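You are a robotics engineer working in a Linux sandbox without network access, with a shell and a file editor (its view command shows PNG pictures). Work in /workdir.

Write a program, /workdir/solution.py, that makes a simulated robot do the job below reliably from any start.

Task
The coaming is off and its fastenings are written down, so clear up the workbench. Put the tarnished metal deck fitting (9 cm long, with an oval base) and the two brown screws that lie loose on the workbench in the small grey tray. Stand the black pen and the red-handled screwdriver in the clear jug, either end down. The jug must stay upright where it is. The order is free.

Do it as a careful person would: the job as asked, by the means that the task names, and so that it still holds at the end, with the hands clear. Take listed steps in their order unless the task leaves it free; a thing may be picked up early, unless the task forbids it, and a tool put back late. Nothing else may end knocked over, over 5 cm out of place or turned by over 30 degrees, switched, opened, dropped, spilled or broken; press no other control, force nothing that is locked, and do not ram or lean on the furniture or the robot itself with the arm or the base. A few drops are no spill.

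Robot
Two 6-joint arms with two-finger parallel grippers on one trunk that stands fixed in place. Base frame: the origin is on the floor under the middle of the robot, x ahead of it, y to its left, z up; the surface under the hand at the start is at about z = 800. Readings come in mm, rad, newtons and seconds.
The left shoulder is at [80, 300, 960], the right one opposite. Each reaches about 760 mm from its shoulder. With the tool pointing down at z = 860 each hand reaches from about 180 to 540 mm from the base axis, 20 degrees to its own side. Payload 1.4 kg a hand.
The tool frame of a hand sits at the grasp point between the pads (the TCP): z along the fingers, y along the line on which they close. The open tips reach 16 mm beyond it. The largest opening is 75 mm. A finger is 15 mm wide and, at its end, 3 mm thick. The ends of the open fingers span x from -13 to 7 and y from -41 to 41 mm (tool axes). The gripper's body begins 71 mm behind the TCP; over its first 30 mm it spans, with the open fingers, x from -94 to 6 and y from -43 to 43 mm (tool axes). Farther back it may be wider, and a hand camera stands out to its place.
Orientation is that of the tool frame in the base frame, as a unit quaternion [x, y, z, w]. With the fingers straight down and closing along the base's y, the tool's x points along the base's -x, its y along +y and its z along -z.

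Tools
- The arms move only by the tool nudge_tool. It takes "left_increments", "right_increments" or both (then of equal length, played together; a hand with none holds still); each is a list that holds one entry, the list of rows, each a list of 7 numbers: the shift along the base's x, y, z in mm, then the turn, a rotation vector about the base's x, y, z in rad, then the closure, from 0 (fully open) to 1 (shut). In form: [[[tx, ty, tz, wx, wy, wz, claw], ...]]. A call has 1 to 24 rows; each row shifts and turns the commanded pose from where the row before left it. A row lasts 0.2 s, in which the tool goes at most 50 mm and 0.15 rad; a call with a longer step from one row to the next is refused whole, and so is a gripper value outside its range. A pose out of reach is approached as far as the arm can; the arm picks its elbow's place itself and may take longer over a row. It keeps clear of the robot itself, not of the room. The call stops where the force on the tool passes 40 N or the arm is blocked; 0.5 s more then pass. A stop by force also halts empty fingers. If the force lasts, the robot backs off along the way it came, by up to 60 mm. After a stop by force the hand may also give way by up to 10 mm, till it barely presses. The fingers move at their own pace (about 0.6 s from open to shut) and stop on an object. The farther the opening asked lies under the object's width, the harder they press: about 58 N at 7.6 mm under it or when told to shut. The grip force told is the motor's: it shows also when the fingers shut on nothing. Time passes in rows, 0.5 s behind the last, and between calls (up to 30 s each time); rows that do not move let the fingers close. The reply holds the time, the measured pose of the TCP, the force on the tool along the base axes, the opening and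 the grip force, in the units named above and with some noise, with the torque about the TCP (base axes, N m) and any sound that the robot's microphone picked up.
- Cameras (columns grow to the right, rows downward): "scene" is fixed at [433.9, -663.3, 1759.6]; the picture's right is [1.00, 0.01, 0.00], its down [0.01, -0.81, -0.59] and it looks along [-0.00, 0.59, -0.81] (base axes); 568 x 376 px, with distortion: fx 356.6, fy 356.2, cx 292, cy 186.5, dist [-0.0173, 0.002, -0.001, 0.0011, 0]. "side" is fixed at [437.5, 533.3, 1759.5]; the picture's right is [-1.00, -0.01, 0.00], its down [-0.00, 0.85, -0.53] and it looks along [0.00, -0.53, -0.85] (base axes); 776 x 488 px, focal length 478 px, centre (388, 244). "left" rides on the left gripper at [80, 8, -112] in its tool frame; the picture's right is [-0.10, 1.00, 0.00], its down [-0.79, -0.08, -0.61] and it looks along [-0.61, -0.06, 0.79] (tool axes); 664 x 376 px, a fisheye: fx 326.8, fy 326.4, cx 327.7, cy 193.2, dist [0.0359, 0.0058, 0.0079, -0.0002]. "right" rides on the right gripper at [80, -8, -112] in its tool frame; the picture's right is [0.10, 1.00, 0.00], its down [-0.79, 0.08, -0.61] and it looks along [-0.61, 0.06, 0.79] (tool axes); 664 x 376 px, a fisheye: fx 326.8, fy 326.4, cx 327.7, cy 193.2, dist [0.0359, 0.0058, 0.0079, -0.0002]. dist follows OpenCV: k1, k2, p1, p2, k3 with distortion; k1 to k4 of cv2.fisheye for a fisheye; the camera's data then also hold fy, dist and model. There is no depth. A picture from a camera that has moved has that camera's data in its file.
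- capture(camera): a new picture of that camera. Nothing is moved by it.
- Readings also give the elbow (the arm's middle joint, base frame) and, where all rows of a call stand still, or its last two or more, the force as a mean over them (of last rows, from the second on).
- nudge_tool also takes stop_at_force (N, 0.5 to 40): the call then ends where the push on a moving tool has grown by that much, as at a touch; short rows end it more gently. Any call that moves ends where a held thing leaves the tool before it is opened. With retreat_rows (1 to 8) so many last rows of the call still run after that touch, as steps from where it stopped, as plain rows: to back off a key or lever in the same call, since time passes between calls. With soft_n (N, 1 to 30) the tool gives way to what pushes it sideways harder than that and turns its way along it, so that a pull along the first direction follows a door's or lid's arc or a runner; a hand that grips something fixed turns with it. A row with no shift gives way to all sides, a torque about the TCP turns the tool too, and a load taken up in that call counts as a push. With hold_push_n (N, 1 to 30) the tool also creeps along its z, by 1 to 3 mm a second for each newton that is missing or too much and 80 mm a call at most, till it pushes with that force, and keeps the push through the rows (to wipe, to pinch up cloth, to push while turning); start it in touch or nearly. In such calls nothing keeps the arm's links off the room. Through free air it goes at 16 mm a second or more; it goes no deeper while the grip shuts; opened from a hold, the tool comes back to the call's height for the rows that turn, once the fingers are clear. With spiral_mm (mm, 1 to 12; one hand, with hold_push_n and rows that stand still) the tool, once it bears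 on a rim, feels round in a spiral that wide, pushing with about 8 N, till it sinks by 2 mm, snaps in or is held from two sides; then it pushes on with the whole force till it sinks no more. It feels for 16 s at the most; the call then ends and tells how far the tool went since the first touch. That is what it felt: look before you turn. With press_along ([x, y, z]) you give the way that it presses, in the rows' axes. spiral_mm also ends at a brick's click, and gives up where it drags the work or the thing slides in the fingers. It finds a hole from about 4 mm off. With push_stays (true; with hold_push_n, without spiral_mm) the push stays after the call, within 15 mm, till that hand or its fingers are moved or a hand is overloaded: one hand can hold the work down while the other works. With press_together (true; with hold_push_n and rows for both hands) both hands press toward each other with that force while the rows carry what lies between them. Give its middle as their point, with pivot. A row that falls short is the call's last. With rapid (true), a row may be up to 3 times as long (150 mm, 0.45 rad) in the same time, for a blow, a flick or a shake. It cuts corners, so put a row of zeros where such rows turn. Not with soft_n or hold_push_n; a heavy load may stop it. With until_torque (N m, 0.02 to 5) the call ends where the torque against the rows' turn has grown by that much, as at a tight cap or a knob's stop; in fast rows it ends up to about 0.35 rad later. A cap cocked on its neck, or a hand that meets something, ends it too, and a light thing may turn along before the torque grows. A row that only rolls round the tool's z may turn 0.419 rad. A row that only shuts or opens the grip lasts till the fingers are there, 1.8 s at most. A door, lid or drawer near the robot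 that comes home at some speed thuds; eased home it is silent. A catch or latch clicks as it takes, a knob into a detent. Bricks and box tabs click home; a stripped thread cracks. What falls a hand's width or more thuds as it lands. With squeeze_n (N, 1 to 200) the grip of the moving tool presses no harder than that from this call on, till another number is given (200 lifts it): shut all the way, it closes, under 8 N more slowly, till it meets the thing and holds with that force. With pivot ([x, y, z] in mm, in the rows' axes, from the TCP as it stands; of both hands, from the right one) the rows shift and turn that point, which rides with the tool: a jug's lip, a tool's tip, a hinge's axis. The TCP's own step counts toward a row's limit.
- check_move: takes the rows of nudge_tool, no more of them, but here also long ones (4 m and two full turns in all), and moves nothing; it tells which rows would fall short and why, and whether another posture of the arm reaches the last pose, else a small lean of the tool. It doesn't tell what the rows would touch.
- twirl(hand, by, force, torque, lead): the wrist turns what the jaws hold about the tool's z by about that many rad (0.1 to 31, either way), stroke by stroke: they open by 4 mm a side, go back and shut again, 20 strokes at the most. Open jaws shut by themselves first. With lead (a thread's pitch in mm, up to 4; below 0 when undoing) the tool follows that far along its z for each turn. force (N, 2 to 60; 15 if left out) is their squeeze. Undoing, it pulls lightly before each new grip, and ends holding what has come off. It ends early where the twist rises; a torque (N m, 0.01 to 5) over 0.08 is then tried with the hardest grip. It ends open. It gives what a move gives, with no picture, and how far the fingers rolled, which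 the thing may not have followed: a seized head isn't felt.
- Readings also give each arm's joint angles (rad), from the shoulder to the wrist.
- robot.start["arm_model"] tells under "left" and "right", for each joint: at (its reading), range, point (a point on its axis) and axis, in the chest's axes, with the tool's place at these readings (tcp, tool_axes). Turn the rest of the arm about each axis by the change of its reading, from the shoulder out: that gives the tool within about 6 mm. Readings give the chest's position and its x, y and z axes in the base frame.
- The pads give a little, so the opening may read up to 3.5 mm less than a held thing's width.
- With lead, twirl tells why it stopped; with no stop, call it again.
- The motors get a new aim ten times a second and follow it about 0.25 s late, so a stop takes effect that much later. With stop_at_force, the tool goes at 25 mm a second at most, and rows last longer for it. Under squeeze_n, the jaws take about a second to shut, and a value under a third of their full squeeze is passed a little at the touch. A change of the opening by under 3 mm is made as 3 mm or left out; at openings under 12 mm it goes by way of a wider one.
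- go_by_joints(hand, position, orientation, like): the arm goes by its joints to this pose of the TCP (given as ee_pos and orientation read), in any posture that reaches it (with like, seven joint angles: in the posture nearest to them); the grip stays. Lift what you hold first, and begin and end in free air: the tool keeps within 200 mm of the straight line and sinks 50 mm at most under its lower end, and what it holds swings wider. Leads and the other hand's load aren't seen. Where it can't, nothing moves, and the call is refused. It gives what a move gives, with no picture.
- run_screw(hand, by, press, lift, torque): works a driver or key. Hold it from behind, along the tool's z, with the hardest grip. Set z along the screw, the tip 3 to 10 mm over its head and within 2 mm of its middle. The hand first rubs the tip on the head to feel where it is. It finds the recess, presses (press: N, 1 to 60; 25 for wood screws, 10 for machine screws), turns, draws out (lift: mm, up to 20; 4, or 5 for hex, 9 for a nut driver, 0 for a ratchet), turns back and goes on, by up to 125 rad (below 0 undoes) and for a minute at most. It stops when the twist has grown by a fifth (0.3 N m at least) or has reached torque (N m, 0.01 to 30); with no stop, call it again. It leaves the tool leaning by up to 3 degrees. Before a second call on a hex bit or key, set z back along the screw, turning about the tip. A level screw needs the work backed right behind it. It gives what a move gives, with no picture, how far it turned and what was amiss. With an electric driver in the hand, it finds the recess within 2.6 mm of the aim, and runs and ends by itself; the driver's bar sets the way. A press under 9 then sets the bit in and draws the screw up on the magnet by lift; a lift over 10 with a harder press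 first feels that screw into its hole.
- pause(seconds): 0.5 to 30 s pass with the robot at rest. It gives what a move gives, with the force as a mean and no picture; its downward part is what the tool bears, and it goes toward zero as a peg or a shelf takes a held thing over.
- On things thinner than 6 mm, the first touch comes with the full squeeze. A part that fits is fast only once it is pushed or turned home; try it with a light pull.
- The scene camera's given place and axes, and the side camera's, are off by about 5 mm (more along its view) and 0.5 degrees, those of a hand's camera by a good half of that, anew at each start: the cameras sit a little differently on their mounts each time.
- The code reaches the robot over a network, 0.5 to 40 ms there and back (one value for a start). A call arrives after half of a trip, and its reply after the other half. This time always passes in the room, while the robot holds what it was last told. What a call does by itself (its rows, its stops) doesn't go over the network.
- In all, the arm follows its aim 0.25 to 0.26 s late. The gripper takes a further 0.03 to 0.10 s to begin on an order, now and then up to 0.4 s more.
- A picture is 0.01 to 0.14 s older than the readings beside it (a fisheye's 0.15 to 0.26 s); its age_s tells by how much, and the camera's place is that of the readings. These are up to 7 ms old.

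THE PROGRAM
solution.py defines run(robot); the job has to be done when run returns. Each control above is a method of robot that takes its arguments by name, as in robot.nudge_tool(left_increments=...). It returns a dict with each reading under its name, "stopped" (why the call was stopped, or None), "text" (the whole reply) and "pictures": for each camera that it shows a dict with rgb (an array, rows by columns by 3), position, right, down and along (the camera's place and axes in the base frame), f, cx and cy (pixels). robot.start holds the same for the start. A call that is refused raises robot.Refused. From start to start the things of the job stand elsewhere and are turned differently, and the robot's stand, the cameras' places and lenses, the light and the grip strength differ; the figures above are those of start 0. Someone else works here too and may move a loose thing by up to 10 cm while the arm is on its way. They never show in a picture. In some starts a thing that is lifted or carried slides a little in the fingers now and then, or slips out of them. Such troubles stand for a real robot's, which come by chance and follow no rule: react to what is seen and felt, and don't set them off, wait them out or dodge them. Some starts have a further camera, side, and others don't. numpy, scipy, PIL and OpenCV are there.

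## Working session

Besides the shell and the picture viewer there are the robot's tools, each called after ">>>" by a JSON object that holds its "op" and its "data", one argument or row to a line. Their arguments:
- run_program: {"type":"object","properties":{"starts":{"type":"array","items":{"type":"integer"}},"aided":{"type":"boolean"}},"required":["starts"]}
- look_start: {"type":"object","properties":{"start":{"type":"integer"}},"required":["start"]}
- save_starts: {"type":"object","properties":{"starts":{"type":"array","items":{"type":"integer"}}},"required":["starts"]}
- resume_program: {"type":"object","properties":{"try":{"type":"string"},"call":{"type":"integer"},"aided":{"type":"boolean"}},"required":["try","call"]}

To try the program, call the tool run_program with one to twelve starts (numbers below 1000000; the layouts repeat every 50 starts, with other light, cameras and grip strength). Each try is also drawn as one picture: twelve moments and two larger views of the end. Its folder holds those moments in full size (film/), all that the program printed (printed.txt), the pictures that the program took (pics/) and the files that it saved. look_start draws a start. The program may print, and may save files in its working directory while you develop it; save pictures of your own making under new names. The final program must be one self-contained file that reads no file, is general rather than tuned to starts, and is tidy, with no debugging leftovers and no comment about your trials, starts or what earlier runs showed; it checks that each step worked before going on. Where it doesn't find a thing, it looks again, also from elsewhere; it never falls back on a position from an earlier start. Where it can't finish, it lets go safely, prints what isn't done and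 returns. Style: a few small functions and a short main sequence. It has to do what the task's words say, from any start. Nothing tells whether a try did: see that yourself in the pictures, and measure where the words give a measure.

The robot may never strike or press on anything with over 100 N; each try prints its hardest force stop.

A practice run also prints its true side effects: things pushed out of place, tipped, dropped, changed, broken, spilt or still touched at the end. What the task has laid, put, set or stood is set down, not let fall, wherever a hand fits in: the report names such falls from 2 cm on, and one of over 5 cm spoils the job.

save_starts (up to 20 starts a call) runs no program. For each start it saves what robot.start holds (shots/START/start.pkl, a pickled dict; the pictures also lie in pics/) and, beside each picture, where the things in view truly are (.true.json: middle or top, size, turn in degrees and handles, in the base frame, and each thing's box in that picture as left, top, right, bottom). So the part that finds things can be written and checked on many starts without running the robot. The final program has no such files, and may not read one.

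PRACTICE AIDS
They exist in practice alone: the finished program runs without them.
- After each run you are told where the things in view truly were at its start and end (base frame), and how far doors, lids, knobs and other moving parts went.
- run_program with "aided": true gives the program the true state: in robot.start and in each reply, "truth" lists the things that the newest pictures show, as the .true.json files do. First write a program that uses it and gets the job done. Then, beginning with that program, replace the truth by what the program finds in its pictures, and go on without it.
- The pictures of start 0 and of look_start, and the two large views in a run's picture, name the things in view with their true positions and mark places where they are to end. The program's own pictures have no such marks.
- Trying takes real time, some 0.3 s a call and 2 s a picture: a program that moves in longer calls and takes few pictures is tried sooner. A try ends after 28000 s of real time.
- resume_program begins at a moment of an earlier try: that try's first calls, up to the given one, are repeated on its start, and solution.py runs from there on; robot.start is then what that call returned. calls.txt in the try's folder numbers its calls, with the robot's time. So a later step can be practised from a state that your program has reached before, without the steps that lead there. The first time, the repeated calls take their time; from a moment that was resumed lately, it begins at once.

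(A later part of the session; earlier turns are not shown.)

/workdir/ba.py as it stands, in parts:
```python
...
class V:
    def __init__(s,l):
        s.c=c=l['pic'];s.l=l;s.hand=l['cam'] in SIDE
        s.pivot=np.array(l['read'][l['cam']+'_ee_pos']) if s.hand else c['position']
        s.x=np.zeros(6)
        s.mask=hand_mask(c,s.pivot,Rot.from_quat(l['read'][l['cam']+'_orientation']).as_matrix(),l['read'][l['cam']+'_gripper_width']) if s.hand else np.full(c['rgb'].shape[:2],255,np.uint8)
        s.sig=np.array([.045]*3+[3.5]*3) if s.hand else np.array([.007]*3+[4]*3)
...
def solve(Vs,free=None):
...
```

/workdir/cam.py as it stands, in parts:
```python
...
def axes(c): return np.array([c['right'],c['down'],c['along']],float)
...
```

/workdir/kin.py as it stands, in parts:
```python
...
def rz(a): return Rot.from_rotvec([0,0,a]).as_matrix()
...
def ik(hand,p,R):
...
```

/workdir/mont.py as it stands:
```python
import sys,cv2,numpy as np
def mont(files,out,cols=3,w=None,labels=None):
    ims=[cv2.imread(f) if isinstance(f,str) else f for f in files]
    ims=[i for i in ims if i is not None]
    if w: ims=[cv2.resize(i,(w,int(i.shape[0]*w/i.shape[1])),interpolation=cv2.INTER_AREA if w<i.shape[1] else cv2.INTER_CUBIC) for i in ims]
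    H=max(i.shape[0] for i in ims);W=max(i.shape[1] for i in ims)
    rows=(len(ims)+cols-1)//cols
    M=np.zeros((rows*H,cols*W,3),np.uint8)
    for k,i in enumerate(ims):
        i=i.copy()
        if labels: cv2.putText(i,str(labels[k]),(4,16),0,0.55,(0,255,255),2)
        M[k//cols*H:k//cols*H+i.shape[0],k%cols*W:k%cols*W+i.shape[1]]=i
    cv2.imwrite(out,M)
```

>>> {"op": "run_program", "data": {
  "starts": [50,52,53,54,56,58,61,62,63,64,66,69],
  "aided": true
}}

```text
start 50: the program ran to its end; ended at 41 s after 38 calls; force stops 0; side effects: none; picture: runs/007_start50/film.png
truly, at the start (base frame, mm): red screwdriver middle [463.0, -376.0, 813.0], turned -88.0 degrees; measuring jug middle [609.0, -3.0, 872.0], turned 96.0 degrees; black pen middle [584.0, -155.0, 806.0], turned 165.0 degrees; old bronze screw middle [432.0, 45.0, 805.0], turned 44.0 degrees; screw tray middle [431.0, 309.0, 816.0], turned 89.0 degrees; old bronze screw middle [362.0, 337.0, 805.0], turned 71.0 degrees; fairlead middle [644.0, 199.0, 820.0], turned -139.0 degrees; wooden wedge middle [620.0, 390.0, 809.0], turned -180.0 degrees; spare pack release button middle [523.0, -340.0, 825.0], slid to -0.0 (shut 0.0, open 4.0); wooden wedge middle [620.0, 436.0, 809.0], turned -180.0 degrees; battery charger middle [610.0, -485.0, 824.0], turned 90.0 degrees; wooden wedge middle [620.0, 482.0, 809.0], turned -180.0 degrees; battery pack middle [580.0, -340.0, 822.0], turned 180.0 degrees; aft toe rail middle [738.0, 343.0, 819.0], turned 90.0 degrees; sanding block middle [805.0, 360.0, 815.0], turned 92.0 degrees; long screwdriver middle [795.0, 69.0, 813.0], turned -92.0 degrees
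truly, at the end (base frame, mm): red screwdriver middle [463.0, -376.0, 813.0], turned -88.0 degrees; measuring jug middle [609.0, -3.0, 872.0], turned 96.0 degrees; black pen middle [584.0, -155.0, 806.0], turned 165.0 degrees; old bronze screw middle [432.0, 45.0, 805.0], turned 44.0 degrees; screw tray middle [431.0, 309.0, 816.0], turned 89.0 degrees; old bronze screw middle [362.0, 337.0, 805.0], turned 71.0 degrees; fairlead middle [644.0, 199.0, 820.0], turned -139.0 degrees; spare pack release button middle [523.0, -340.0, 825.0], slid to -0.0 (shut 0.0, open 4.0); battery pack middle [580.0, -340.0, 822.0], turned 180.0 degrees; wooden wedge middle [620.0, 436.0, 809.0], turned -180.0 degrees; battery charger middle [610.0, -485.0, 824.0], turned 90.0 degrees; wooden wedge middle [620.0, 482.0, 809.0], turned -180.0 degrees; wooden wedge middle [620.0, 390.0, 809.0], turned -180.0 degrees; battery charger plug middle [595.0, -648.0, 875.0], turned -180.0 degrees; battery charger cord middle [608.0, -607.0, 811.0]
truly, parts that move: spare pack release button slides from 0 (shut) to 4 (open) mm: -0 at the start, -0 to -0 on the way, -0 at the end

start 52: the program ran to its end; ended at 42 s after 38 calls; force stops 0; side effects: none; picture: runs/007_start52/film.png
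truly, at the start (base frame, mm): red screwdriver middle [363.0, -170.0, 813.0], turned 112.0 degrees; measuring jug middle [526.0, -149.0, 872.0], turned 170.0 degrees; black pen middle [382.0, -294.0, 806.0], turned -159.0 degrees; old bronze screw middle [486.0, -55.0, 805.0], turned 2.0 degrees; screw tray middle [363.0, 163.0, 816.0], turned 53.0 degrees; old bronze screw middle [383.0, 29.0, 805.0], turned -97.0 degrees; fairlead middle [617.0, 30.0, 820.0], turned 94.0 degrees; spare pack release button middle [473.0, -440.0, 825.0], slid to -0.0 (shut 0.0, open 4.0); wooden wedge middle [570.0, 290.0, 809.0], turned -180.0 degrees; wooden wedge middle [570.0, 336.0, 809.0], turned -180.0 degrees; wooden wedge middle [570.0, 382.0, 809.0], turned -180.0 degrees; battery pack middle [530.0, -440.0, 822.0], turned 180.0 degrees; aft toe rail middle [688.0, 243.0, 819.0], turned 90.0 degrees; forward toe rail middle [688.0, -402.0, 819.0], turned 90.0 degrees; battery charger middle [560.0, -585.0, 824.0], turned 90.0 degrees; sanding block middle [755.0, 260.0, 815.0], turned 92.0 degrees
truly, at the end (base frame, mm): red screwdriver middle [363.0, -170.0, 813.0], turned 112.0 degrees; measuring jug middle [526.0, -149.0, 872.0], turned 170.0 degrees; black pen middle [382.0, -294.0, 806.0], turned -159.0 degrees; old bronze screw middle [486.0, -55.0, 805.0], turned 2.0 degrees; screw tray middle [363.0, 163.0, 816.0], turned 53.0 degrees; old bronze screw middle [383.0, 29.0, 805.0], turned -97.0 degrees; fairlead middle [617.0, 30.0, 820.0], turned 94.0 degrees; spare pack release button middle [473.0, -440.0, 825.0], slid to -0.0 (shut 0.0, open 4.0); battery pack middle [530.0, -440.0, 822.0], turned 180.0 degrees; wooden wedge middle [570.0, 382.0, 809.0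], turned -180.0 degrees; wooden wedge middle [570.0, 336.0, 809.0], turned -180.0 degrees; battery charger middle [560.0, -585.0, 824.0], turned 90.0 degrees; wooden wedge middle [570.0, 290.0, 809.0], turned -180.0 degrees; battery charger plug middle [545.0, -748.0, 875.0], turned -180.0 degrees; battery charger cord middle [558.0, -707.0, 811.0]; forward toe rail middle [688.0, -402.0, 819.0], turned 90.0 degrees
truly, parts that move: spare pack release button slides from 0 (shut) to 4 (open) mm: -0 at the start, -0 to -0 on the way, -0 at the end

start 53: the program ran to its end; ended at 41 s after 38 calls; force stops 0; side effects: none; picture: runs/007_start53/film.png
truly, at the start (base frame, mm): red screwdriver middle [387.0, -297.0, 813.0], turned 95.0 degrees; measuring jug middle [595.0, -100.0, 872.0], turned 0.0 degrees; black pen middle [628.0, -356.0, 806.0], turned -160.0 degrees; old bronze screw middle [448.0, -6.0, 805.0], turned 154.0 degrees; screw tray middle [463.0, 240.0, 816.0], turned 9.0 degrees; old bronze screw middle [348.0, 226.0, 805.0], turned 82.0 degrees; fairlead middle [654.0, 137.0, 820.0], turned 153.0 degrees; spare pack release button middle [523.0, -440.0, 825.0], slid to -0.0 (shut 0.0, open 4.0); wooden wedge middle [620.0, 290.0, 809.0], turned -180.0 degrees; wooden wedge middle [620.0, 336.0, 809.0], turned -180.0 degrees; battery pack middle [580.0, -440.0, 822.0], turned 180.0 degrees; wooden wedge middle [620.0, 382.0, 809.0], turned -180.0 degrees; aft toe rail middle [738.0, 243.0, 819.0], turned 90.0 degrees; battery charger middle [610.0, -585.0, 824.0], turned 90.0 degrees; forward toe rail middle [738.0, -402.0, 819.0], turned 90.0 degrees; sanding block middle [805.0, 260.0, 815.0], turned 92.0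 degrees
truly, at the end (base frame, mm): red screwdriver middle [387.0, -297.0, 813.0], turned 95.0 degrees; measuring jug middle [595.0, -100.0, 872.0], turned 0.0 degrees; black pen middle [628.0, -356.0, 806.0], turned -160.0 degrees; old bronze screw middle [448.0, -6.0, 805.0], turned 154.0 degrees; screw tray middle [463.0, 240.0, 816.0], turned 9.0 degrees; old bronze screw middle [348.0, 226.0, 805.0], turned 82.0 degrees; fairlead middle [654.0, 137.0, 820.0], turned 153.0 degrees; spare pack release button middle [523.0, -440.0, 825.0], slid to -0.0 (shut 0.0, open 4.0); battery pack middle [580.0, -440.0, 822.0], turned 180.0 degrees; wooden wedge middle [620.0, 382.0, 809.0], turned -180.0 degrees; wooden wedge middle [620.0, 336.0, 809.0], turned -180.0 degrees; battery charger middle [610.0, -585.0, 824.0], turned 90.0 degrees; wooden wedge middle [620.0, 290.0, 809.0], turned -180.0 degrees
truly, parts that move: spare pack release button slides from 0 (shut) to 4 (open) mm: -0 at the start, -0 to -0 on the way, -0 at the end

start 54: the program ran to its end; ended at 42 s after 38 calls; force stops 0; side effects: none; picture: runs/007_start54/film.png
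truly, at the start (base frame, mm): red screwdriver middle [433.0, -294.0, 813.0], turned -149.0 degrees; measuring jug middle [645.0, -50.0, 872.0], turned 0.0 degrees; black pen middle [704.0, -274.0, 806.0], turned 54.0 degrees; old bronze screw middle [429.0, 89.0, 805.0], turned -80.0 degrees; screw tray middle [552.0, 194.0, 816.0], turned 94.0 degrees; old bronze screw middle [434.0, 291.0, 805.0], turned 173.0 degrees; fairlead middle [704.0, 210.0, 820.0], turned -131.0 degrees; spare pack release button middle [573.0, -390.0, 825.0], slid to -0.0 (shut 0.0, open 4.0); battery pack middle [630.0, -390.0, 822.0], turned 180.0 degrees; wooden wedge middle [670.0, 340.0, 809.0], turned -180.0 degrees; wooden wedge middle [670.0, 386.0, 809.0], turned -180.0 degrees; wooden wedge middle [670.0, 432.0, 809.0], turned -180.0 degrees; battery charger middle [660.0, -535.0, 824.0], turned 90.0 degrees; aft toe rail middle [788.0, 293.0, 819.0], turned 90.0 degrees; forward toe rail middle [788.0, -352.0, 819.0], turned 90.0 degrees; battery charger cord middle [658.0, -657.0, 811.0]
truly, at the end (base frame, mm): red screwdriver middle [433.0, -294.0, 813.0], turned -149.0 degrees; measuring jug middle [645.0, -50.0, 872.0], turned 0.0 degrees; black pen middle [704.0, -274.0, 806.0], turned 54.0 degrees; old bronze screw middle [429.0, 89.0, 805.0], turned -80.0 degrees; screw tray middle [552.0, 194.0, 816.0], turned 94.0 degrees; old bronze screw middle [434.0, 291.0, 805.0], turned 173.0 degrees; fairlead middle [704.0, 210.0, 820.0], turned -131.0 degrees; spare pack release button middle [573.0, -390.0, 825.0], slid to -0.0 (shut 0.0, open 4.0); battery pack middle [630.0, -390.0, 822.0], turned 180.0 degrees; wooden wedge middle [670.0, 432.0, 809.0], turned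 -180.0 degrees; wooden wedge middle [670.0, 386.0, 809.0], turned -180.0 degrees; battery charger middle [660.0, -535.0, 824.0], turned 90.0 degrees; wooden wedge middle [670.0, 340.0, 809.0], turned -180.0 degrees
truly, parts that move: spare pack release button slides from 0 (shut) to 4 (open) mm: -0 at the start, -0 to -0 on the way, -0 at the end

start 56: the program ran to its end; ended at 40 s after 38 calls; force stops 0; side effects: none; picture: runs/007_start56/film.png
truly, at the start (base frame, mm): red screwdriver middle [376.0, -241.0, 813.0], turned 127.0 degrees; measuring jug middle [618.0, -182.0, 872.0], turned 5.0 degrees; black pen middle [487.0, -167.0, 806.0], turned 108.0 degrees; old bronze screw middle [422.0, 140.0, 805.0], turned -161.0 degrees; screw tray middle [465.0, 286.0, 816.0], turned 156.0 degrees; old bronze screw middle [445.0, 183.0, 805.0], turned 64.0 degrees; fairlead middle [712.0, 164.0, 820.0], turned 43.0 degrees; spare pack release button middle [573.0, -390.0, 825.0], slid to -0.0 (shut 0.0, open 4.0); battery pack middle [630.0, -390.0, 822.0], turned 180.0 degrees; wooden wedge middle [670.0, 340.0, 809.0], turned -180.0 degrees; wooden wedge middle [670.0, 386.0, 809.0], turned -180.0 degrees; wooden wedge middle [670.0, 432.0, 809.0], turned -180.0 degrees; battery charger middle [660.0, -535.0, 824.0], turned 90.0 degrees; aft toe rail middle [788.0, 293.0, 819.0], turned 90.0 degrees; forward toe rail middle [788.0, -352.0, 819.0], turned 90.0 degrees; battery charger cord middle [658.0, -657.0, 811.0]
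truly, at the end (base frame, mm): red screwdriver middle [376.0, -241.0, 813.0], turned 127.0 degrees; measuring jug middle [618.0, -182.0, 872.0], turned 5.0 degrees; black pen middle [487.0, -167.0, 806.0], turned 108.0 degrees; old bronze screw middle [422.0, 140.0, 805.0], turned -161.0 degrees; screw tray middle [465.0, 286.0, 816.0], turned 156.0 degrees; old bronze screw middle [445.0, 183.0, 805.0], turned 64.0 degrees; fairlead middle [712.0, 164.0, 820.0], turned 43.0 degrees; spare pack release button middle [573.0, -390.0, 825.0], slid to -0.0 (shut 0.0, open 4.0); battery pack middle [630.0, -390.0, 822.0], turned 180.0 degrees; wooden wedge middle [670.0, 432.0, 809.0], turned -180.0 degrees; wooden wedge middle [670.0, 386.0, 809.0], turned -180.0 degrees; battery charger middle [660.0, -535.0, 824.0], turned 90.0 degrees; wooden wedge middle [670.0, 340.0, 809.0], turned -180.0 degrees
truly, parts that move: spare pack release button slides from 0 (shut) to 4 (open) mm: -0 at the start, -0 to -0 on the way, -0 at the end

start 58: the program ran to its end; ended at 41 s after 38 calls; force stops 0; side effects: none; picture: runs/007_start58/film.png
truly, at the start (base frame, mm): red screwdriver middle [438.0, -203.0, 813.0], turned -84.0 degrees; measuring jug middle [539.0, -31.0, 872.0], turned 89.0 degrees; black pen middle [602.0, -178.0, 806.0], turned -157.0 degrees; old bronze screw middle [454.0, 95.0, 805.0], turned -150.0 degrees; screw tray middle [446.0, 327.0, 816.0], turned -127.0 degrees; old bronze screw middle [340.0, 257.0, 805.0], turned -122.0 degrees; fairlead middle [672.0, 146.0, 820.0], turned -78.0 degrees; spare pack release button middle [523.0, -390.0, 825.0], slid to -0.0 (shut 0.0, open 4.0); battery pack middle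 [580.0, -390.0, 822.0], turned 180.0 degrees; wooden wedge middle [620.0, 340.0, 809.0], turned -180.0 degrees; wooden wedge middle [620.0, 386.0, 809.0], turned -180.0 degrees; wooden wedge middle [620.0, 432.0, 809.0], turned -180.0 degrees; battery charger middle [610.0, -535.0, 824.0], turned 90.0 degrees; aft toe rail middle [738.0, 293.0, 819.0], turned 90.0 degrees; forward toe rail middle [738.0, -352.0, 819.0], turned 90.0 degrees; sanding block middle [805.0, 310.0, 815.0], turned 92.0 degrees
truly, at the end (base frame, mm): red screwdriver middle [438.0, -203.0, 813.0], turned -84.0 degrees; measuring jug middle [539.0, -31.0, 872.0], turned 89.0 degrees; black pen middle [602.0, -178.0, 806.0], turned -157.0 degrees; old bronze screw middle [454.0, 95.0, 805.0], turned -150.0 degrees; screw tray middle [446.0, 327.0, 816.0], turned -127.0 degrees; old bronze screw middle [340.0, 257.0, 805.0], turned -122.0 degrees; fairlead middle [672.0, 146.0, 820.0], turned -78.0 degrees; spare pack release button middle [523.0, -390.0, 825.0], slid to -0.0 (shut 0.0, open 4.0); battery pack middle [580.0, -390.0, 822.0], turned 180.0 degrees; wooden wedge middle [620.0, 432.0, 809.0], turned -180.0 degrees; wooden wedge middle [620.0, 386.0, 809.0], turned -180.0 degrees; wooden wedge middle [620.0, 340.0, 809.0], turned -180.0 degrees; battery charger middle [610.0, -535.0, 824.0], turned 90.0 degrees; battery charger plug middle [595.0, -698.0, 875.0], turned -180.0 degrees; battery charger cord middle [608.0, -657.0, 811.0]
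truly, parts that move: spare pack release button slides from 0 (shut) to 4 (open) mm: -0 at the start, -0 to -0 on the way, -0 at the end

start 61: the program ran to its end; ended at 42 s after 38 calls; force stops 0; side effects: none; picture: runs/007_start61/film.png
truly, at the start (base frame, mm): red screwdriver middle [399.0, -242.0, 813.0], turned 159.0 degrees; measuring jug middle [613.0, 40.0, 872.0], turned 80.0 degrees; black pen middle [499.0, -229.0, 806.0], turned 94.0 degrees; old bronze screw middle [419.0, 39.0, 805.0], turned -9.0 degrees; screw tray middle [457.0, 275.0, 816.0], turned -79.0 degrees; old bronze screw middle [397.0, 132.0, 805.0], turned -169.0 degrees; fairlead middle [660.0, 211.0, 820.0], turned -55.0 degrees; spare pack release button middle [523.0, -340.0, 825.0], slid to -0.0 (shut 0.0, open 4.0); battery pack middle [580.0, -340.0, 822.0], turned 180.0 degrees; wooden wedge middle [620.0, 390.0, 809.0], turned -180.0 degrees; wooden wedge middle [620.0, 436.0, 809.0], turned -180.0 degrees; battery charger middle [610.0, -485.0, 824.0], turned 90.0 degrees; wooden wedge middle [620.0, 482.0, 809.0], turned -180.0 degrees; forward toe rail middle [738.0, -302.0, 819.0], turned 90.0 degrees; aft toe rail middle [738.0, 343.0, 819.0], turned 90.0 degrees; battery charger cord middle [608.0, -607.0, 811.0]
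truly, at the end (base frame, mm): red screwdriver middle [399.0, -242.0, 813.0], turned 159.0 degrees; measuring jug middle [613.0, 40.0, 872.0], turned 80.0 degrees; black pen middle [499.0, -229.0, 806.0], turned 94.0 degrees; old bronze screw middle [419.0, 39.0, 805.0], turned -9.0 degrees; screw tray middle [457.0, 275.0, 816.0], turned -79.0 degrees; old bronze screw middle [397.0, 132.0, 805.0], turned -169.0 degrees; fairlead middle [660.0, 211.0, 820.0], turned -55.0 degrees; spare pack release button middle [523.0, -340.0, 825.0], slid to -0.0 (shut 0.0, open 4.0); battery pack middle [580.0, -340.0, 822.0], turned 180.0 degrees; battery charger middle [610.0, -485.0, 824.0], turned 90.0 degrees; wooden wedge middle [620.0, 436.0, 809.0], turned -180.0 degrees; wooden wedge middle [620.0, 482.0, 809.0], turned -180.0 degrees; wooden wedge middle [620.0, 390.0, 809.0], turned -180.0 degrees; battery charger plug middle [595.0, -648.0, 875.0], turned -180.0 degrees; battery charger cord middle [608.0, -607.0, 811.0]
truly, parts that move: spare pack release button slides from 0 (shut) to 4 (open) mm: -0 at the start, -0 to -0 on the way, -0 at the end

start 62: the program ran to its end; ended at 41 s after 38 calls; force stops 0; side effects: none; picture: runs/007_start62/film.png
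truly, at the start (base frame, mm): red screwdriver middle [374.0, -186.0, 813.0], turned 165.0 degrees; measuring jug middle [574.0, -101.0, 872.0], turned 93.0 degrees; black pen middle [576.0, -273.0, 806.0], turned -45.0 degrees; old bronze screw middle [421.0, -74.0, 805.0], turned 4.0 degrees; screw tray middle [436.0, 142.0, 816.0], turned -166.0 degrees; old bronze screw middle [389.0, 242.0, 805.0], turned 176.0 degrees; fairlead middle [578.0, 128.0, 820.0], turned -100.0 degrees; wooden wedge middle [570.0, 290.0, 809.0], turned -180.0 degrees; spare pack release button middle [473.0, -440.0, 825.0], slid to -0.0 (shut 0.0, open 4.0); wooden wedge middle [570.0, 336.0, 809.0], turned -180.0 degrees; wooden wedge middle [570.0, 382.0, 809.0], turned -180.0 degrees; battery pack middle [530.0, -440.0, 822.0], turned 180.0 degrees; aft toe rail middle [688.0, 243.0, 819.0], turned 90.0 degrees; forward toe rail middle [688.0, -402.0, 819.0], turned 90.0 degrees; battery charger middle [560.0, -585.0, 824.0], turned 90.0 degrees; sanding block middle [755.0, 260.0, 815.0], turned 92.0 degrees
truly, at the end (base frame, mm): red screwdriver middle [374.0, -186.0, 813.0], turned 165.0 degrees; measuring jug middle [574.0, -101.0, 872.0], turned 93.0 degrees; black pen middle [576.0, -273.0, 806.0], turned -45.0 degrees; old bronze screw middle [421.0, -74.0, 805.0], turned 4.0 degrees; screw tray middle [436.0, 142.0, 816.0], turned -166.0 degrees; old bronze screw middle [389.0, 242.0, 805.0], turned 176.0 degrees; fairlead middle [578.0, 128.0, 820.0], turned -100.0 degrees; spare pack release button middle [473.0, -440.0, 825.0], slid to -0.0 (shut 0.0, open 4.0); battery pack middle [530.0, -440.0, 822.0], turned 180.0 degrees; wooden wedge middle [570.0,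 382.0, 809.0], turned -180.0 degrees; wooden wedge middle [570.0, 336.0, 809.0], turned -180.0 degrees; wooden wedge middle [570.0, 290.0, 809.0], turned -180.0 degrees; battery charger middle [560.0, -585.0, 824.0], turned 90.0 degrees; battery charger plug middle [545.0, -748.0, 875.0], turned -180.0 degrees; battery charger cord middle [558.0, -707.0, 811.0]; forward toe rail middle [688.0, -402.0, 819.0], turned 90.0 degrees
truly, parts that move: spare pack release button slides from 0 (shut) to 4 (open) mm: -0 at the start, -0 to -0 on the way, -0 at the end

start 63: the program ran to its end; ended at 42 s after 38 calls; force stops 0; side effects: none; picture: runs/007_start63/film.png
truly, at the start (base frame, mm): red screwdriver middle [311.0, -286.0, 813.0], turned -124.0 degrees; measuring jug middle [495.0, -50.0, 872.0], turned 0.0 degrees; black pen middle [568.0, -203.0, 806.0], turned 102.0 degrees; old bronze screw middle [297.0, 192.0, 805.0], turned -123.0 degrees; screw tray middle [389.0, 208.0, 816.0], turned -76.0 degrees; old bronze screw middle [269.0, 48.0, 805.0], turned 129.0 degrees; fairlead middle [541.0, 111.0, 820.0], turned -123.0 degrees; spare pack release button middle [423.0, -390.0, 825.0], slid to -0.0 (shut 0.0, open 4.0); battery pack middle [480.0, -390.0, 822.0], turned 180.0 degrees; wooden wedge middle [520.0, 340.0, 809.0], turned -180.0 degrees; wooden wedge middle [520.0, 386.0, 809.0], turned -180.0 degrees; wooden wedge middle [520.0, 432.0, 809.0], turned -180.0 degrees; forward toe rail middle [638.0, -352.0, 819.0], turned 90.0 degrees; aft toe rail middle [638.0, 293.0, 819.0], turned 90.0 degrees; battery charger middle [510.0, -535.0, 824.0], turned 90.0 degrees; sanding block middle [705.0, 310.0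, 815.0], turned 92.0 degrees
truly, at the end (base frame, mm): red screwdriver middle [311.0, -286.0, 813.0], turned -124.0 degrees; measuring jug middle [495.0, -50.0, 872.0], turned 0.0 degrees; black pen middle [568.0, -203.0, 806.0], turned 102.0 degrees; old bronze screw middle [297.0, 192.0, 805.0], turned -123.0 degrees; screw tray middle [389.0, 208.0, 816.0], turned -76.0 degrees; old bronze screw middle [269.0, 48.0, 805.0], turned 129.0 degrees; fairlead middle [541.0, 111.0, 820.0], turned -123.0 degrees; spare pack release button middle [423.0, -390.0, 825.0], slid to -0.0 (shut 0.0, open 4.0); battery pack middle [480.0, -390.0, 822.0], turned 180.0 degrees; wooden wedge middle [520.0, 432.0, 809.0], turned -180.0 degrees; wooden wedge middle [520.0, 386.0, 809.0], turned -180.0 degrees; battery charger middle [510.0, -535.0, 824.0], turned 90.0 degrees; wooden wedge middle [520.0, 340.0, 809.0], turned -180.0 degrees; battery charger plug middle [495.0, -698.0, 875.0], turned -180.0 degrees; battery charger cord middle [508.0, -657.0, 811.0]; forward toe rail middle [638.0, -352.0, 819.0], turned 90.0 degrees
truly, parts that move: spare pack release button slides from 0 (shut) to 4 (open) mm: -0 at the start, -0 to -0 on the way, -0 at the end

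start 64: the program ran to its end; ended at 41 s after 38 calls; force stops 0; side effects: none; picture: runs/007_start64/film.png
truly, at the start (base frame, mm): red screwdriver middle [410.0, -143.0, 813.0], turned -111.0 degrees; measuring jug middle [554.0, -97.0, 872.0], turned 9.0 degrees; black pen middle [501.0, -288.0, 806.0], turned 146.0 degrees; old bronze screw middle [376.0, -26.0, 805.0], turned 18.0 degrees; screw tray middle [437.0, 260.0, 816.0], turned -75.0 degrees; old bronze screw middle [263.0, 160.0, 805.0], turned 15.0 degrees; fairlead middle [477.0, 51.0, 820.0], turned -117.0 degrees; spare pack release button middle [473.0, -390.0, 825.0], slid to -0.0 (shut 0.0, open 4.0); battery pack middle [530.0, -390.0, 822.0], turned 180.0 degrees; wooden wedge middle [570.0, 340.0, 809.0], turned -180.0 degrees; wooden wedge middle [570.0, 386.0, 809.0], turned -180.0 degrees; wooden wedge middle [570.0, 432.0, 809.0], turned -180.0 degrees; battery charger middle [560.0, -535.0, 824.0], turned 90.0 degrees; aft toe rail middle [688.0, 293.0, 819.0], turned 90.0 degrees; forward toe rail middle [688.0, -352.0, 819.0], turned 90.0 degrees; sanding block middle [755.0, 310.0, 815.0], turned 92.0 degrees
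truly, at the end (base frame, mm): red screwdriver middle [410.0, -143.0, 813.0], turned -111.0 degrees; measuring jug middle [554.0, -97.0, 872.0], turned 9.0 degrees; black pen middle [501.0, -288.0, 806.0], turned 146.0 degrees; old bronze screw middle [376.0, -26.0, 805.0], turned 18.0 degrees; screw tray middle [437.0, 260.0, 816.0], turned -75.0 degrees; old bronze screw middle [263.0, 160.0, 805.0], turned 15.0 degrees; fairlead middle [477.0, 51.0, 820.0], turned -117.0 degrees; spare pack release button middle [473.0, -390.0, 825.0], slid to -0.0 (shut 0.0, open 4.0); battery pack middle [530.0, -390.0, 822.0], turned 180.0 degrees; wooden wedge middle [570.0, 432.0, 809.0], turned -180.0 degrees; wooden wedge middle [570.0, 386.0, 809.0], turned -180.0 degrees; battery charger middle [560.0, -535.0, 824.0], turned 90.0 degrees; wooden wedge middle [570.0, 340.0, 809.0], turned -180.0 degrees; battery charger plug middle [545.0, -698.0, 875.0], turned -180.0 degrees; battery charger cord middle [558.0, -657.0, 811.0]
truly, parts that move: spare pack release button slides from 0 (shut) to 4 (open) mm: -0 at the start, -0 to -0 on the way, -0 at the end

start 66: the program ran to its end; ended at 41 s after 38 calls; force stops 0; side effects: none; picture: runs/007_start66/film.png
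truly, at the start (base frame, mm): red screwdriver middle [372.0, -141.0, 813.0], turned 160.0 degrees; measuring jug middle [595.0, -100.0, 872.0], turned 0.0 degrees; black pen middle [621.0, -257.0, 806.0], turned -137.0 degrees; old bronze screw middle [415.0, 7.0, 805.0], turned -67.0 degrees; screw tray middle [445.0, 238.0, 816.0], turned -95.0 degrees; old bronze screw middle [300.0, 162.0, 805.0], turned -42.0 degrees; fairlead middle [556.0, 150.0, 820.0], turned -73.0 degrees; spare pack release button middle [523.0, -440.0, 825.0], slid to -0.0 (shut 0.0, open 4.0); wooden wedge middle [620.0, 290.0, 809.0], turned -180.0 degrees; wooden wedge middle [620.0, 336.0, 809.0], turned -180.0 degrees; wooden wedge middle [620.0, 382.0, 809.0], turned -180.0 degrees; battery pack middle [580.0, -440.0, 822.0], turned 180.0 degrees; aft toe rail middle [738.0, 243.0, 819.0], turned 90.0 degrees; battery charger middle [610.0, -585.0, 824.0], turned 90.0 degrees; forward toe rail middle [738.0, -402.0, 819.0], turned 90.0 degrees; sanding block middle [805.0, 260.0, 815.0], turned 92.0 degrees
truly, at the end (base frame, mm): red screwdriver middle [372.0, -141.0, 813.0], turned 160.0 degrees; measuring jug middle [595.0, -100.0, 872.0], turned 0.0 degrees; black pen middle [621.0, -257.0, 806.0], turned -137.0 degrees; old bronze screw middle [415.0, 7.0, 805.0], turned -67.0 degrees; screw tray middle [445.0, 238.0, 816.0], turned -95.0 degrees; old bronze screw middle [300.0, 162.0, 805.0], turned -42.0 degrees; fairlead middle [556.0, 150.0, 820.0], turned -73.0 degrees; spare pack release button middle [523.0, -440.0, 825.0], slid to -0.0 (shut 0.0, open 4.0); battery pack middle [580.0, -440.0, 822.0], turned 180.0 degrees; wooden wedge middle [620.0, 382.0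, 809.0], turned -180.0 degrees; wooden wedge middle [620.0, 336.0, 809.0], turned -180.0 degrees; battery charger middle [610.0, -585.0, 824.0], turned 90.0 degrees; wooden wedge middle [620.0, 290.0, 809.0], turned -180.0 degrees; battery charger plug middle [595.0, -748.0, 875.0], turned -180.0 degrees
truly, parts that move: spare pack release button slides from 0 (shut) to 4 (open) mm: -0 at the start, -0 to -0 on the way, -0 at the end

start 69: the program ran to its end; ended at 42 s after 38 calls; force stops 0; side effects: none; picture: runs/007_start69/film.png
truly, at the start (base frame, mm): red screwdriver middle [433.0, -309.0, 813.0], turned -129.0 degrees; measuring jug middle [462.0, -79.0, 872.0], turned 78.0 degrees; black pen middle [557.0, -253.0, 806.0], turned 105.0 degrees; old bronze screw middle [514.0, 101.0, 805.0], turned 156.0 degrees; screw tray middle [383.0, 268.0, 816.0], turned 13.0 degrees; old bronze screw middle [389.0, 127.0, 805.0], turned -19.0 degrees; fairlead middle [581.0, 57.0, 820.0], turned 80.0 degrees; spare pack release button middle [473.0, -440.0, 825.0], slid to -0.0 (shut 0.0, open 4.0); wooden wedge middle [570.0, 290.0, 809.0], turned -180.0 degrees; wooden wedge middle [570.0, 336.0, 809.0], turned -180.0 degrees; wooden wedge middle [570.0, 382.0, 809.0], turned -180.0 degrees; battery pack middle [530.0, -440.0, 822.0], turned 180.0 degrees; aft toe rail middle [688.0, 243.0, 819.0], turned 90.0 degrees; forward toe rail middle [688.0, -402.0, 819.0], turned 90.0 degrees; battery charger middle [560.0, -585.0, 824.0], turned 90.0 degrees; sanding block middle [755.0, 260.0, 815.0], turned 92.0 degrees
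truly, at the end (base frame, mm): red screwdriver middle [433.0, -309.0, 813.0], turned -129.0 degrees; measuring jug middle [462.0, -79.0, 872.0], turned 78.0 degrees; black pen middle [557.0, -253.0, 806.0], turned 105.0 degrees; old bronze screw middle [514.0, 101.0, 805.0], turned 156.0 degrees; screw tray middle [383.0, 268.0, 816.0], turned 13.0 degrees; old bronze screw middle [389.0, 127.0, 805.0], turned -19.0 degrees; fairlead middle [581.0, 57.0, 820.0], turned 80.0 degrees; spare pack release button middle [473.0, -440.0, 825.0], slid to -0.0 (shut 0.0, open 4.0); battery pack middle [530.0, -440.0, 822.0], turned 180.0 degrees; wooden wedge middle [570.0, 382.0, 809.0], turned -180.0 degrees; wooden wedge middle [570.0, 336.0, 809.0], turned -180.0 degrees; battery charger middle [560.0, -585.0, 824.0], turned 90.0 degrees; wooden wedge middle [570.0, 290.0, 809.0], turned -180.0 degrees; battery charger plug middle [545.0, -748.0, 875.0], turned -180.0 degrees; battery charger cord middle [558.0, -707.0, 811.0]; forward toe rail middle [688.0, -402.0, 819.0], turned 90.0 degrees
truly, parts that move: spare pack release button slides from 0 (shut) to 4 (open) mm: -0 at the start, -0 to -0 on the way, -0 at the end
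```

```bash
cd /workdir
cat > vis.py <<'E'
import numpy as np, cv2
from scipy.spatial.transform import Rotation as Rot
from scipy.spatial.distance import cdist
BENCH=800.0
CORNER=np.array([120.0,-780.0])
SPAN=np.array([900.0,1560.0])

def grid(res,z,corner=CORNER,span=SPAN):
    x,y=np.meshgrid(*(np.arange(c,c+s,res) for c,s in zip(corner,span)),indexing='ij')
    return np.stack([x,y,np.full(x.shape,z)],-1).astype(np.float32)

def blur(img,weight,sigma):
    w=weight.astype(np.float32); w=w[...,None] if img.ndim==3 else w
    return cv2.GaussianBlur(img*w,(0,0),sigma)/(cv2.GaussianBlur(w,(0,0),sigma).reshape(w.shape)+1e-6)

class View:
    def __init__(self,pic,hand=None,guess=np.zeros(6)):
        self.pic,self.rgb=pic,pic['rgb']
        self.pivot=hand[0] if hand else np.array(pic['position'],float)
        self.sigma=np.repeat([0.04,4.0] if hand else [0.007,4.0],3)
        self.guess=guess
        self.correct(np.zeros(6))
        self.clear=np.ones(self.rgb.shape[:2],np.uint8)
        if hand: self.hide_hand(*hand)
        self.correct(guess)
        self.find_features()

    def correct(self,error):
        self.error=error
        turn=Rot.from_rotvec(error[:3]).as_matrix()
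        self.axes=np.array([self.pic[k] for k in('right','down','along')])@turn.T
        self.eye=self.pivot+turn@(self.pic['position']-self.pivot)+error[3:]

    def project(self,points):
        c=self.pic;k=c.get('dist',np.zeros(5))
        x,y,z=np.moveaxis((points-self.eye)@self.axes.T,-1,0)
        if c.get('model')=='fisheye':
            r=np.hypot(x,y)+1e-9;t=np.minimum(np.arctan2(r,z),1.6)
            s=t*np.polyval([*k[3::-1],1],t*t)/r
            x,y=x*s,y*s
        else:
            x,y=np.clip([x,y]/np.maximum(z,1),-1.5,1.5);r2=x*x+y*y
            s=np.polyval([k[4],k[1],k[0],1],r2)
            x,y=x*s+2*k[2]*x*y+k[3]*(r2+2*x*x),y*s+k[2]*(r2+2*y*y)+2*k[3]*x*y
        return np.stack([c['f']*x+c['cx'],c.get('fy',c['f'])*y+c['cy']],-1).astype(np.float32)

    def hide_hand(self,p,R,opening):
        w=opening/2
        finger=[(7,17,3),(-7,17,3),(7,-5,7),(7,-52,21),(-60,-40,3),(7,-71,21)]
        parts=[[(x,s*y,z) for x,z,t in finger for y in(w,w+t)] for s in(1,-1)]
        parts.append([(x,y,z) for x in(7,-94) for y in(-45,-20,0,20,45) for z in(-50,-71)])
        for part in parts:
            cv2.fillConvexPoly(self.clear,cv2.convexHull(self.project(np.array(part)@R.T+p).round().astype(np.int32)),0)
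        self.clear=cv2.erode(self.clear,np.ones((15,15)))

    def sample(self,points,image=None):
        at=self.project(points)
        return (cv2.remap(self.rgb if image is None else image,at,None,cv2.INTER_LINEAR),
                cv2.remap(self.clear.astype(np.float32),at,None,cv2.INTER_LINEAR)>0.99)

    def find_features(self):
        points=grid(1.5,BENCH)
        rgb,seen=self.sample(points)
        shade=np.log(cv2.cvtColor(rgb,cv2.COLOR_RGB2GRAY)+np.float32(15))
        flat=np.clip(128+160*seen*(shade-blur(shade,seen,20)),0,255).astype(np.uint8)
        sift=cv2.SIFT_create(1500,contrastThreshold=0.012)
        keys=list({k.pt:k for k in sift.detect(flat,cv2.erode(seen.astype(np.uint8),np.ones((13,13))))}.values())
        for k in keys: k.angle=0
        keys,self.looks=sift.compute(flat,keys)
        self.rays=(np.array([[*(CORNER+1.5*np.array(k.pt[::-1])),BENCH] for k in keys])-self.eye)@self.axes.T

    def footing(self):
        rays=self.rays@self.axes
        slope=rays[:,:2]/-rays[:,2:]
        spots=self.eye[:2]+slope*(self.eye[2]-BENCH)
        lever=np.c_[spots,np.full(len(spots),BENCH)]-self.pivot
        moves=np.concatenate([np.cross(np.eye(3),lever[:,None]),np.tile(np.eye(3),(len(spots),1,1))],1)
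        return spots,slope,moves[...,:2]+moves[...,2:]*slope[:,None]

def match(a,b):
    gap=np.sqrt(np.maximum((a.looks**2).sum(1)[:,None]+(b.looks**2).sum(1)-2*a.looks@b.looks.T,0))
    gap[cdist(a.footing()[0],b.footing()[0])>90]=600
    i,j=np.arange(len(gap)),gap.argmin(1)
    best,second=np.partition(gap,1,axis=1)[:,:2].T
    good=(gap.argmin(0)[j]==i)&(best<0.75*second)&(best<280)
    return i[good],j[good]

def register(views,known=()):
    everyone=[*views,*known]
    pairs=[(a,b,*match(everyone[a],everyone[b])) for a in range(len(views)) for b in range(a+1,len(everyone))]
    sigma,guess=(np.concatenate([getattr(v,k) for v in views]) for k in('sigma','guess'))
    n=len(sigma)
    for scale in np.geomspace(25,1.5,14):
        feet=[v.footing() for v in everyone]
        error=np.concatenate([v.error for v in views])
        H=np.zeros((6*len(everyone),)*2);g=np.zeros(6*len(everyone));cnt=np.zeros(len(everyone))
        for a,b,i,j in pairs:
            gap=feet[a][0][i]-feet[b][0][j]
            along=feet[a][1][i]-feet[b][1][j]+1e-6
            along/=np.linalg.norm(along,axis=1,keepdims=True)
            ways=np.stack([along[:,::-1]*[1,-1],along],1)
            miss=np.einsum('nwk,nk->nw',ways,gap)
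            weight=np.cumprod(1/(1+(miss/scale)**2)**2,axis=1)/(3*scale)**2
            J=np.einsum('nwk,npk->nwp',ways,np.concatenate([feet[a][2][i],-feet[b][2][j]],1))
            at=np.r_[6*a:6*a+6,6*b:6*b+6]
            H[np.ix_(at,at)]+=np.einsum('nwp,nw,nwq->pq',J,weight,J)
            g[at]+=np.einsum('nwp,nw->p',J,weight*miss)
            cnt[[a,b]]+=(np.abs(miss[:,0])<2).sum()
        error=error-np.linalg.solve(H[:n,:n]+np.diag(sigma**-2),g[:n]+(error-guess)/sigma**2)
        for v,e,c in zip(views,error.reshape(-1,6),cnt): v.correct(e);v.count=c
E
cat > data.py <<'E'
import pickle,glob,os,sys,time
import numpy as np
from vis import *
import kin
def mkview(l,guess=np.zeros(6)):
    h=l['cam'];r=l['read']
    hand=(np.array(r[h+'_ee_pos']),Rot.from_quat(r[h+'_orientation']).as_matrix(),r[h+'_gripper_width']) if h in kin.SIDE else None
    v=View(l['pic'],hand,guess);v.l={k:x for k,x in l.items() if k!='pic'};v.hand=hand;v.cam=h;return v
def alltruth(L):
    T={}
    for l in L:
        for t in l['truth'] or []: T[(t['name'],tuple(t['centre']))]=t
    return list(T.values())
def load(s):
    return pickle.load(open(f'cache/{s}.pkl','rb'))
STARTS=sorted(int(os.path.basename(f)[:-4]) for f in glob.glob('cache/*.pkl'))
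if __name__=='__main__':
    os.makedirs('cache',exist_ok=True)
    for f in sys.argv[1:]:
        L=pickle.load(open(f+'/log.pkl','rb'));t=time.time()
        Vs=[mkview(l) for l in L[2:]];t1=time.time()
        register(Vs)
        print(f,'%.1f %.1f'%(t1-t,time.time()-t1),[int(v.count) for v in Vs])
        pickle.dump((Vs,alltruth(L)),open('cache/%s.pkl'%f.split('start')[-1],'wb'))
E
python3 data.py runs/007_*; python3 - <<'E'
from data import *
from kin import *
np.set_printoptions(linewidth=200,suppress=True)
for s in STARTS[:3]:
    Vs,T=load(s);print(s)
    for v in Vs[:10]:
        p,R,_=v.hand;q=ik(v.cam,p,R);q2=ik(v.cam,p+v.error[3:],Rot.from_rotvec(v.error[:3]).as_matrix()@R)
        print(v.cam,np.round(p),np.round(np.degrees(rz(-q[0])@v.error[:3]),1),np.round(rz(-q[0])@v.error[3:],1),'dq',np.round(np.degrees(q2-q),1))
E
```

```text
runs/007_start50 4.5 0.8 [193, 269, 156, 148, 145, 132, 241, 183, 183, 149, 127, 136]
runs/007_start52 4.3 1.3 [299, 432, 314, 197, 129, 150, 308, 189, 405, 321, 144, 46]
runs/007_start53 4.6 1.8 [249, 310, 252, 191, 152, 118, 231, 128, 239, 183, 105, 116]
runs/007_start54 4.9 1.3 [137, 216, 160, 121, 120, 114, 232, 121, 168, 151, 110, 68]
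runs/007_start56 4.8 0.9 [146, 207, 183, 142, 126, 123, 204, 120, 203, 177, 107, 82]
runs/007_start58 4.6 1.0 [191, 233, 197, 163, 140, 128, 203, 171, 197, 160, 168, 135]
runs/007_start61 4.7 1.2 [226, 274, 210, 213, 112, 156, 265, 148, 215, 169, 123, 75]
runs/007_start62 4.8 1.3 [51, 106, 65, 69, 23, 183, 247, 196, 245, 185, 156, 82]
runs/007_start63 5.0 1.6 [166, 156, 120, 119, 107, 136, 158, 184, 174, 139, 79, 108]
runs/007_start64 5.0 1.0 [197, 284, 210, 163, 122, 122, 204, 141, 239, 149, 112, 85]
runs/007_start66 5.0 1.5 [233, 309, 263, 172, 111, 171, 241, 179, 266, 221, 169, 205]
runs/007_start69 4.8 1.3 [324, 388, 370, 152, 143, 98, 266, 207, 320, 222, 233, 101]
50
left [ 469.  330. 1006.] [-1.7  1.2  0.2] [-1.5  1.2 -0.9] dq [ 0.9  1.  -1.3  1.7  1.8  0.5]
left [ 450.  171. 1007.] [-1.6  1.7  0.1] [-1.7  1.8 -1. ] dq [ 0.9  1.6 -2.3  2.4  1.8  0.4]
left [ 302.  100. 1005.] [-1.7  1.9  0.5] [-1.2  0.8 -0.9] dq [ 1.   1.6 -1.5  1.9  1.6  0.4]
left [ 271.  290. 1009.] [-2.   1.2  0.4] [-1.5 -1.9  0.4] dq [ 0.9  0.7 -0.5  1.   2.   0.5]
left [ 286.  440. 1006.] [-2.3  1.3  0.4] [-0.9 -1.5  1. ] dq [ 1.   1.1 -1.4  1.7  2.3  0.7]
right [ 469. -333. 1007.] [-0.9  1.3 -4. ] [-1.  -1.4 -1.1] dq [ 0.3  0.5 -0.6  0.1  1.6  4.3]
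right [ 449. -171. 1007.] [-0.3 -0.5 -4.2] [ 0.7 -0.  -1.4] dq [ 0.1 -0.5  1.1 -1.1  1.4  4.1]
right [ 305.  -96. 1003.] [-1.3 -0.3 -3.9] [ 0.7 -0.7 -0. ] dq [ 0.1 -0.3  0.3 -0.3  1.5  4. ]
right [ 274. -290. 1010.] [-1.5 -0.7 -3.8] [ 1.6 -1.  -0.9] dq [ 0.1 -0.2  0.3 -0.7  1.5  3.9]
right [ 286. -440. 1005.] [-1.3 -0.5 -3.9] [ 1.4 -0.8 -0.5] dq [ 0.   0.2 -0.  -0.6  1.3  3.9]
52
left [ 466.  331. 1006.] [-0.3  0.1 -1.8] [-0.4  0.9  0.6] dq [ 0.3  0.5 -0.9  1.2  0.5  2.1]
left [ 448.  172. 1007.] [-0.3  1.3 -2.4] [-0.3  1.4 -1. ] dq [ 0.3  1.5 -2.1  1.9  0.9  2.5]
left [ 302.  100. 1003.] [-1.1  0.9 -2.4] [ 3.4  0.9 -0.1] dq [ 0.4  1.8 -2.2  1.3  1.1  2.7]
left [ 272.  289. 1011.] [-1.2  0.9 -2.5] [-0.5 -2.8  1.7] dq [-0.3  0.7 -0.9  1.1  1.2  2.3]
left [ 288.  440. 1006.] [-1.2  1.1 -2.7] [-1.3 -0.9  0.5] dq [ 0.1  0.5 -0.7  1.2  1.2  2.9]
right [ 470. -330. 1009.] [0.3 0.2 0.2] [-0.5 -2.  -0.1] dq [-0.4  0.2 -0.3  0.5 -0.4 -0.6]
right [ 449. -170. 1008.] [0.2 0.4 0.2] [-3.6  0.7  0.2] dq [ 0.  -0.5  0.7  0.2 -0.2 -0.1]
right [ 303. -100. 1004.] [-0.1  0.5 -0.1] [-2.   1.2  0.6] dq [ 0.2 -0.  -0.1  0.5  0.1  0.3]
right [ 272. -291. 1009.] [0.4 0.2 0.2] [2.2 2.3 3.4] dq [ 0.3  0.7 -1.4  0.9 -0.4  0.1]
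right [ 286. -440. 1004.] [0.5 0.2 0.1] [1.5 4.  4.1] dq [ 0.5  0.6 -1.7  1.2 -0.5  0.4]
53
left [ 467.  331. 1007.] [-1.4 -1.9  2. ] [1.  2.3 1.9] dq [ 0.9 -2.2  3.2 -3.3  1.2 -1.4]
left [ 448.  172. 1007.] [-2.1 -2.   1.2] [ 2.  -0.1 -0.4] dq [ 0.9 -2.   3.2 -3.3  2.  -0.9]
left [ 304.  100. 1003.] [-2.3 -2.1  1.5] [ 3.5 -2.9 -0.9] dq [ 0.8 -1.4  1.9 -2.6  2.2 -0.9]
left [ 273.  290. 1010.] [-1.8 -2.3  1.5] [ 1.9 -0.6  1.6] dq [ 1.3 -1.6  0.8 -1.5  1.8 -0.3]
left [ 287.  439. 1005.] [-1.5 -2.8  1.7] [ 0.4  1.9 -0. ] dq [ 1.4 -2.3  2.1 -2.5  1.5 -0.3]
right [ 470. -332. 1008.] [-1.6  2.9 -1.7] [-2.3 -1.5 -1.8] dq [ 0.5  2.6 -3.8  3.5  1.8  2.1]
right [ 448. -172. 1007.] [-0.6  2.  -1.8] [-2.5  0.5 -1.7] dq [ 0.3  1.6 -2.2  2.6  1.   1.9]
right [ 304. -100. 1004.] [-1.2  1.5 -1.9] [-2.5 -1.8 -0.2] dq [ 0.1  0.9 -0.9  1.6  1.3  1.9]
right [ 272. -290. 1010.] [-1.2  1.6 -1.5] [-0.1  1.5  1.1] dq [ 0.8  1.4 -1.3  1.5  1.2  2.4]
right [ 287. -439. 1005.] [-1.4  2.  -1.4] [0.8 2.9 0.5] dq [ 1.1  2.1 -2.1  2.   1.3  2.5]
```

```bash
cd /workdir
python3 - <<'E'
from data import *
from mont import mont
ims=[]
G=grid(2,803,np.array([150,-600.]),np.array([680,1160.]))
for s in (50,54,62,66):
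    Vs,T=load(s)
    S=[v.sample(G) for v in Vs]
    st=[]
    for (rgb,seen) in S:
        ref=np.median(rgb[100:220,100:480][seen[100:220,100:480]],axis=0)
        a=rgb/ref*np.array([165,145,115]);a[~seen]=np.nan;st.append(a)
    med=np.nan_to_num(np.nanmedian(st,axis=0))
    for a in (med,st[1],st[6]): ims.append(np.clip(np.nan_to_num(a),0,255).astype(np.uint8)[...,::-1])
mont(ims,'v/a.png',3)
E
```

```text
(no output)
```

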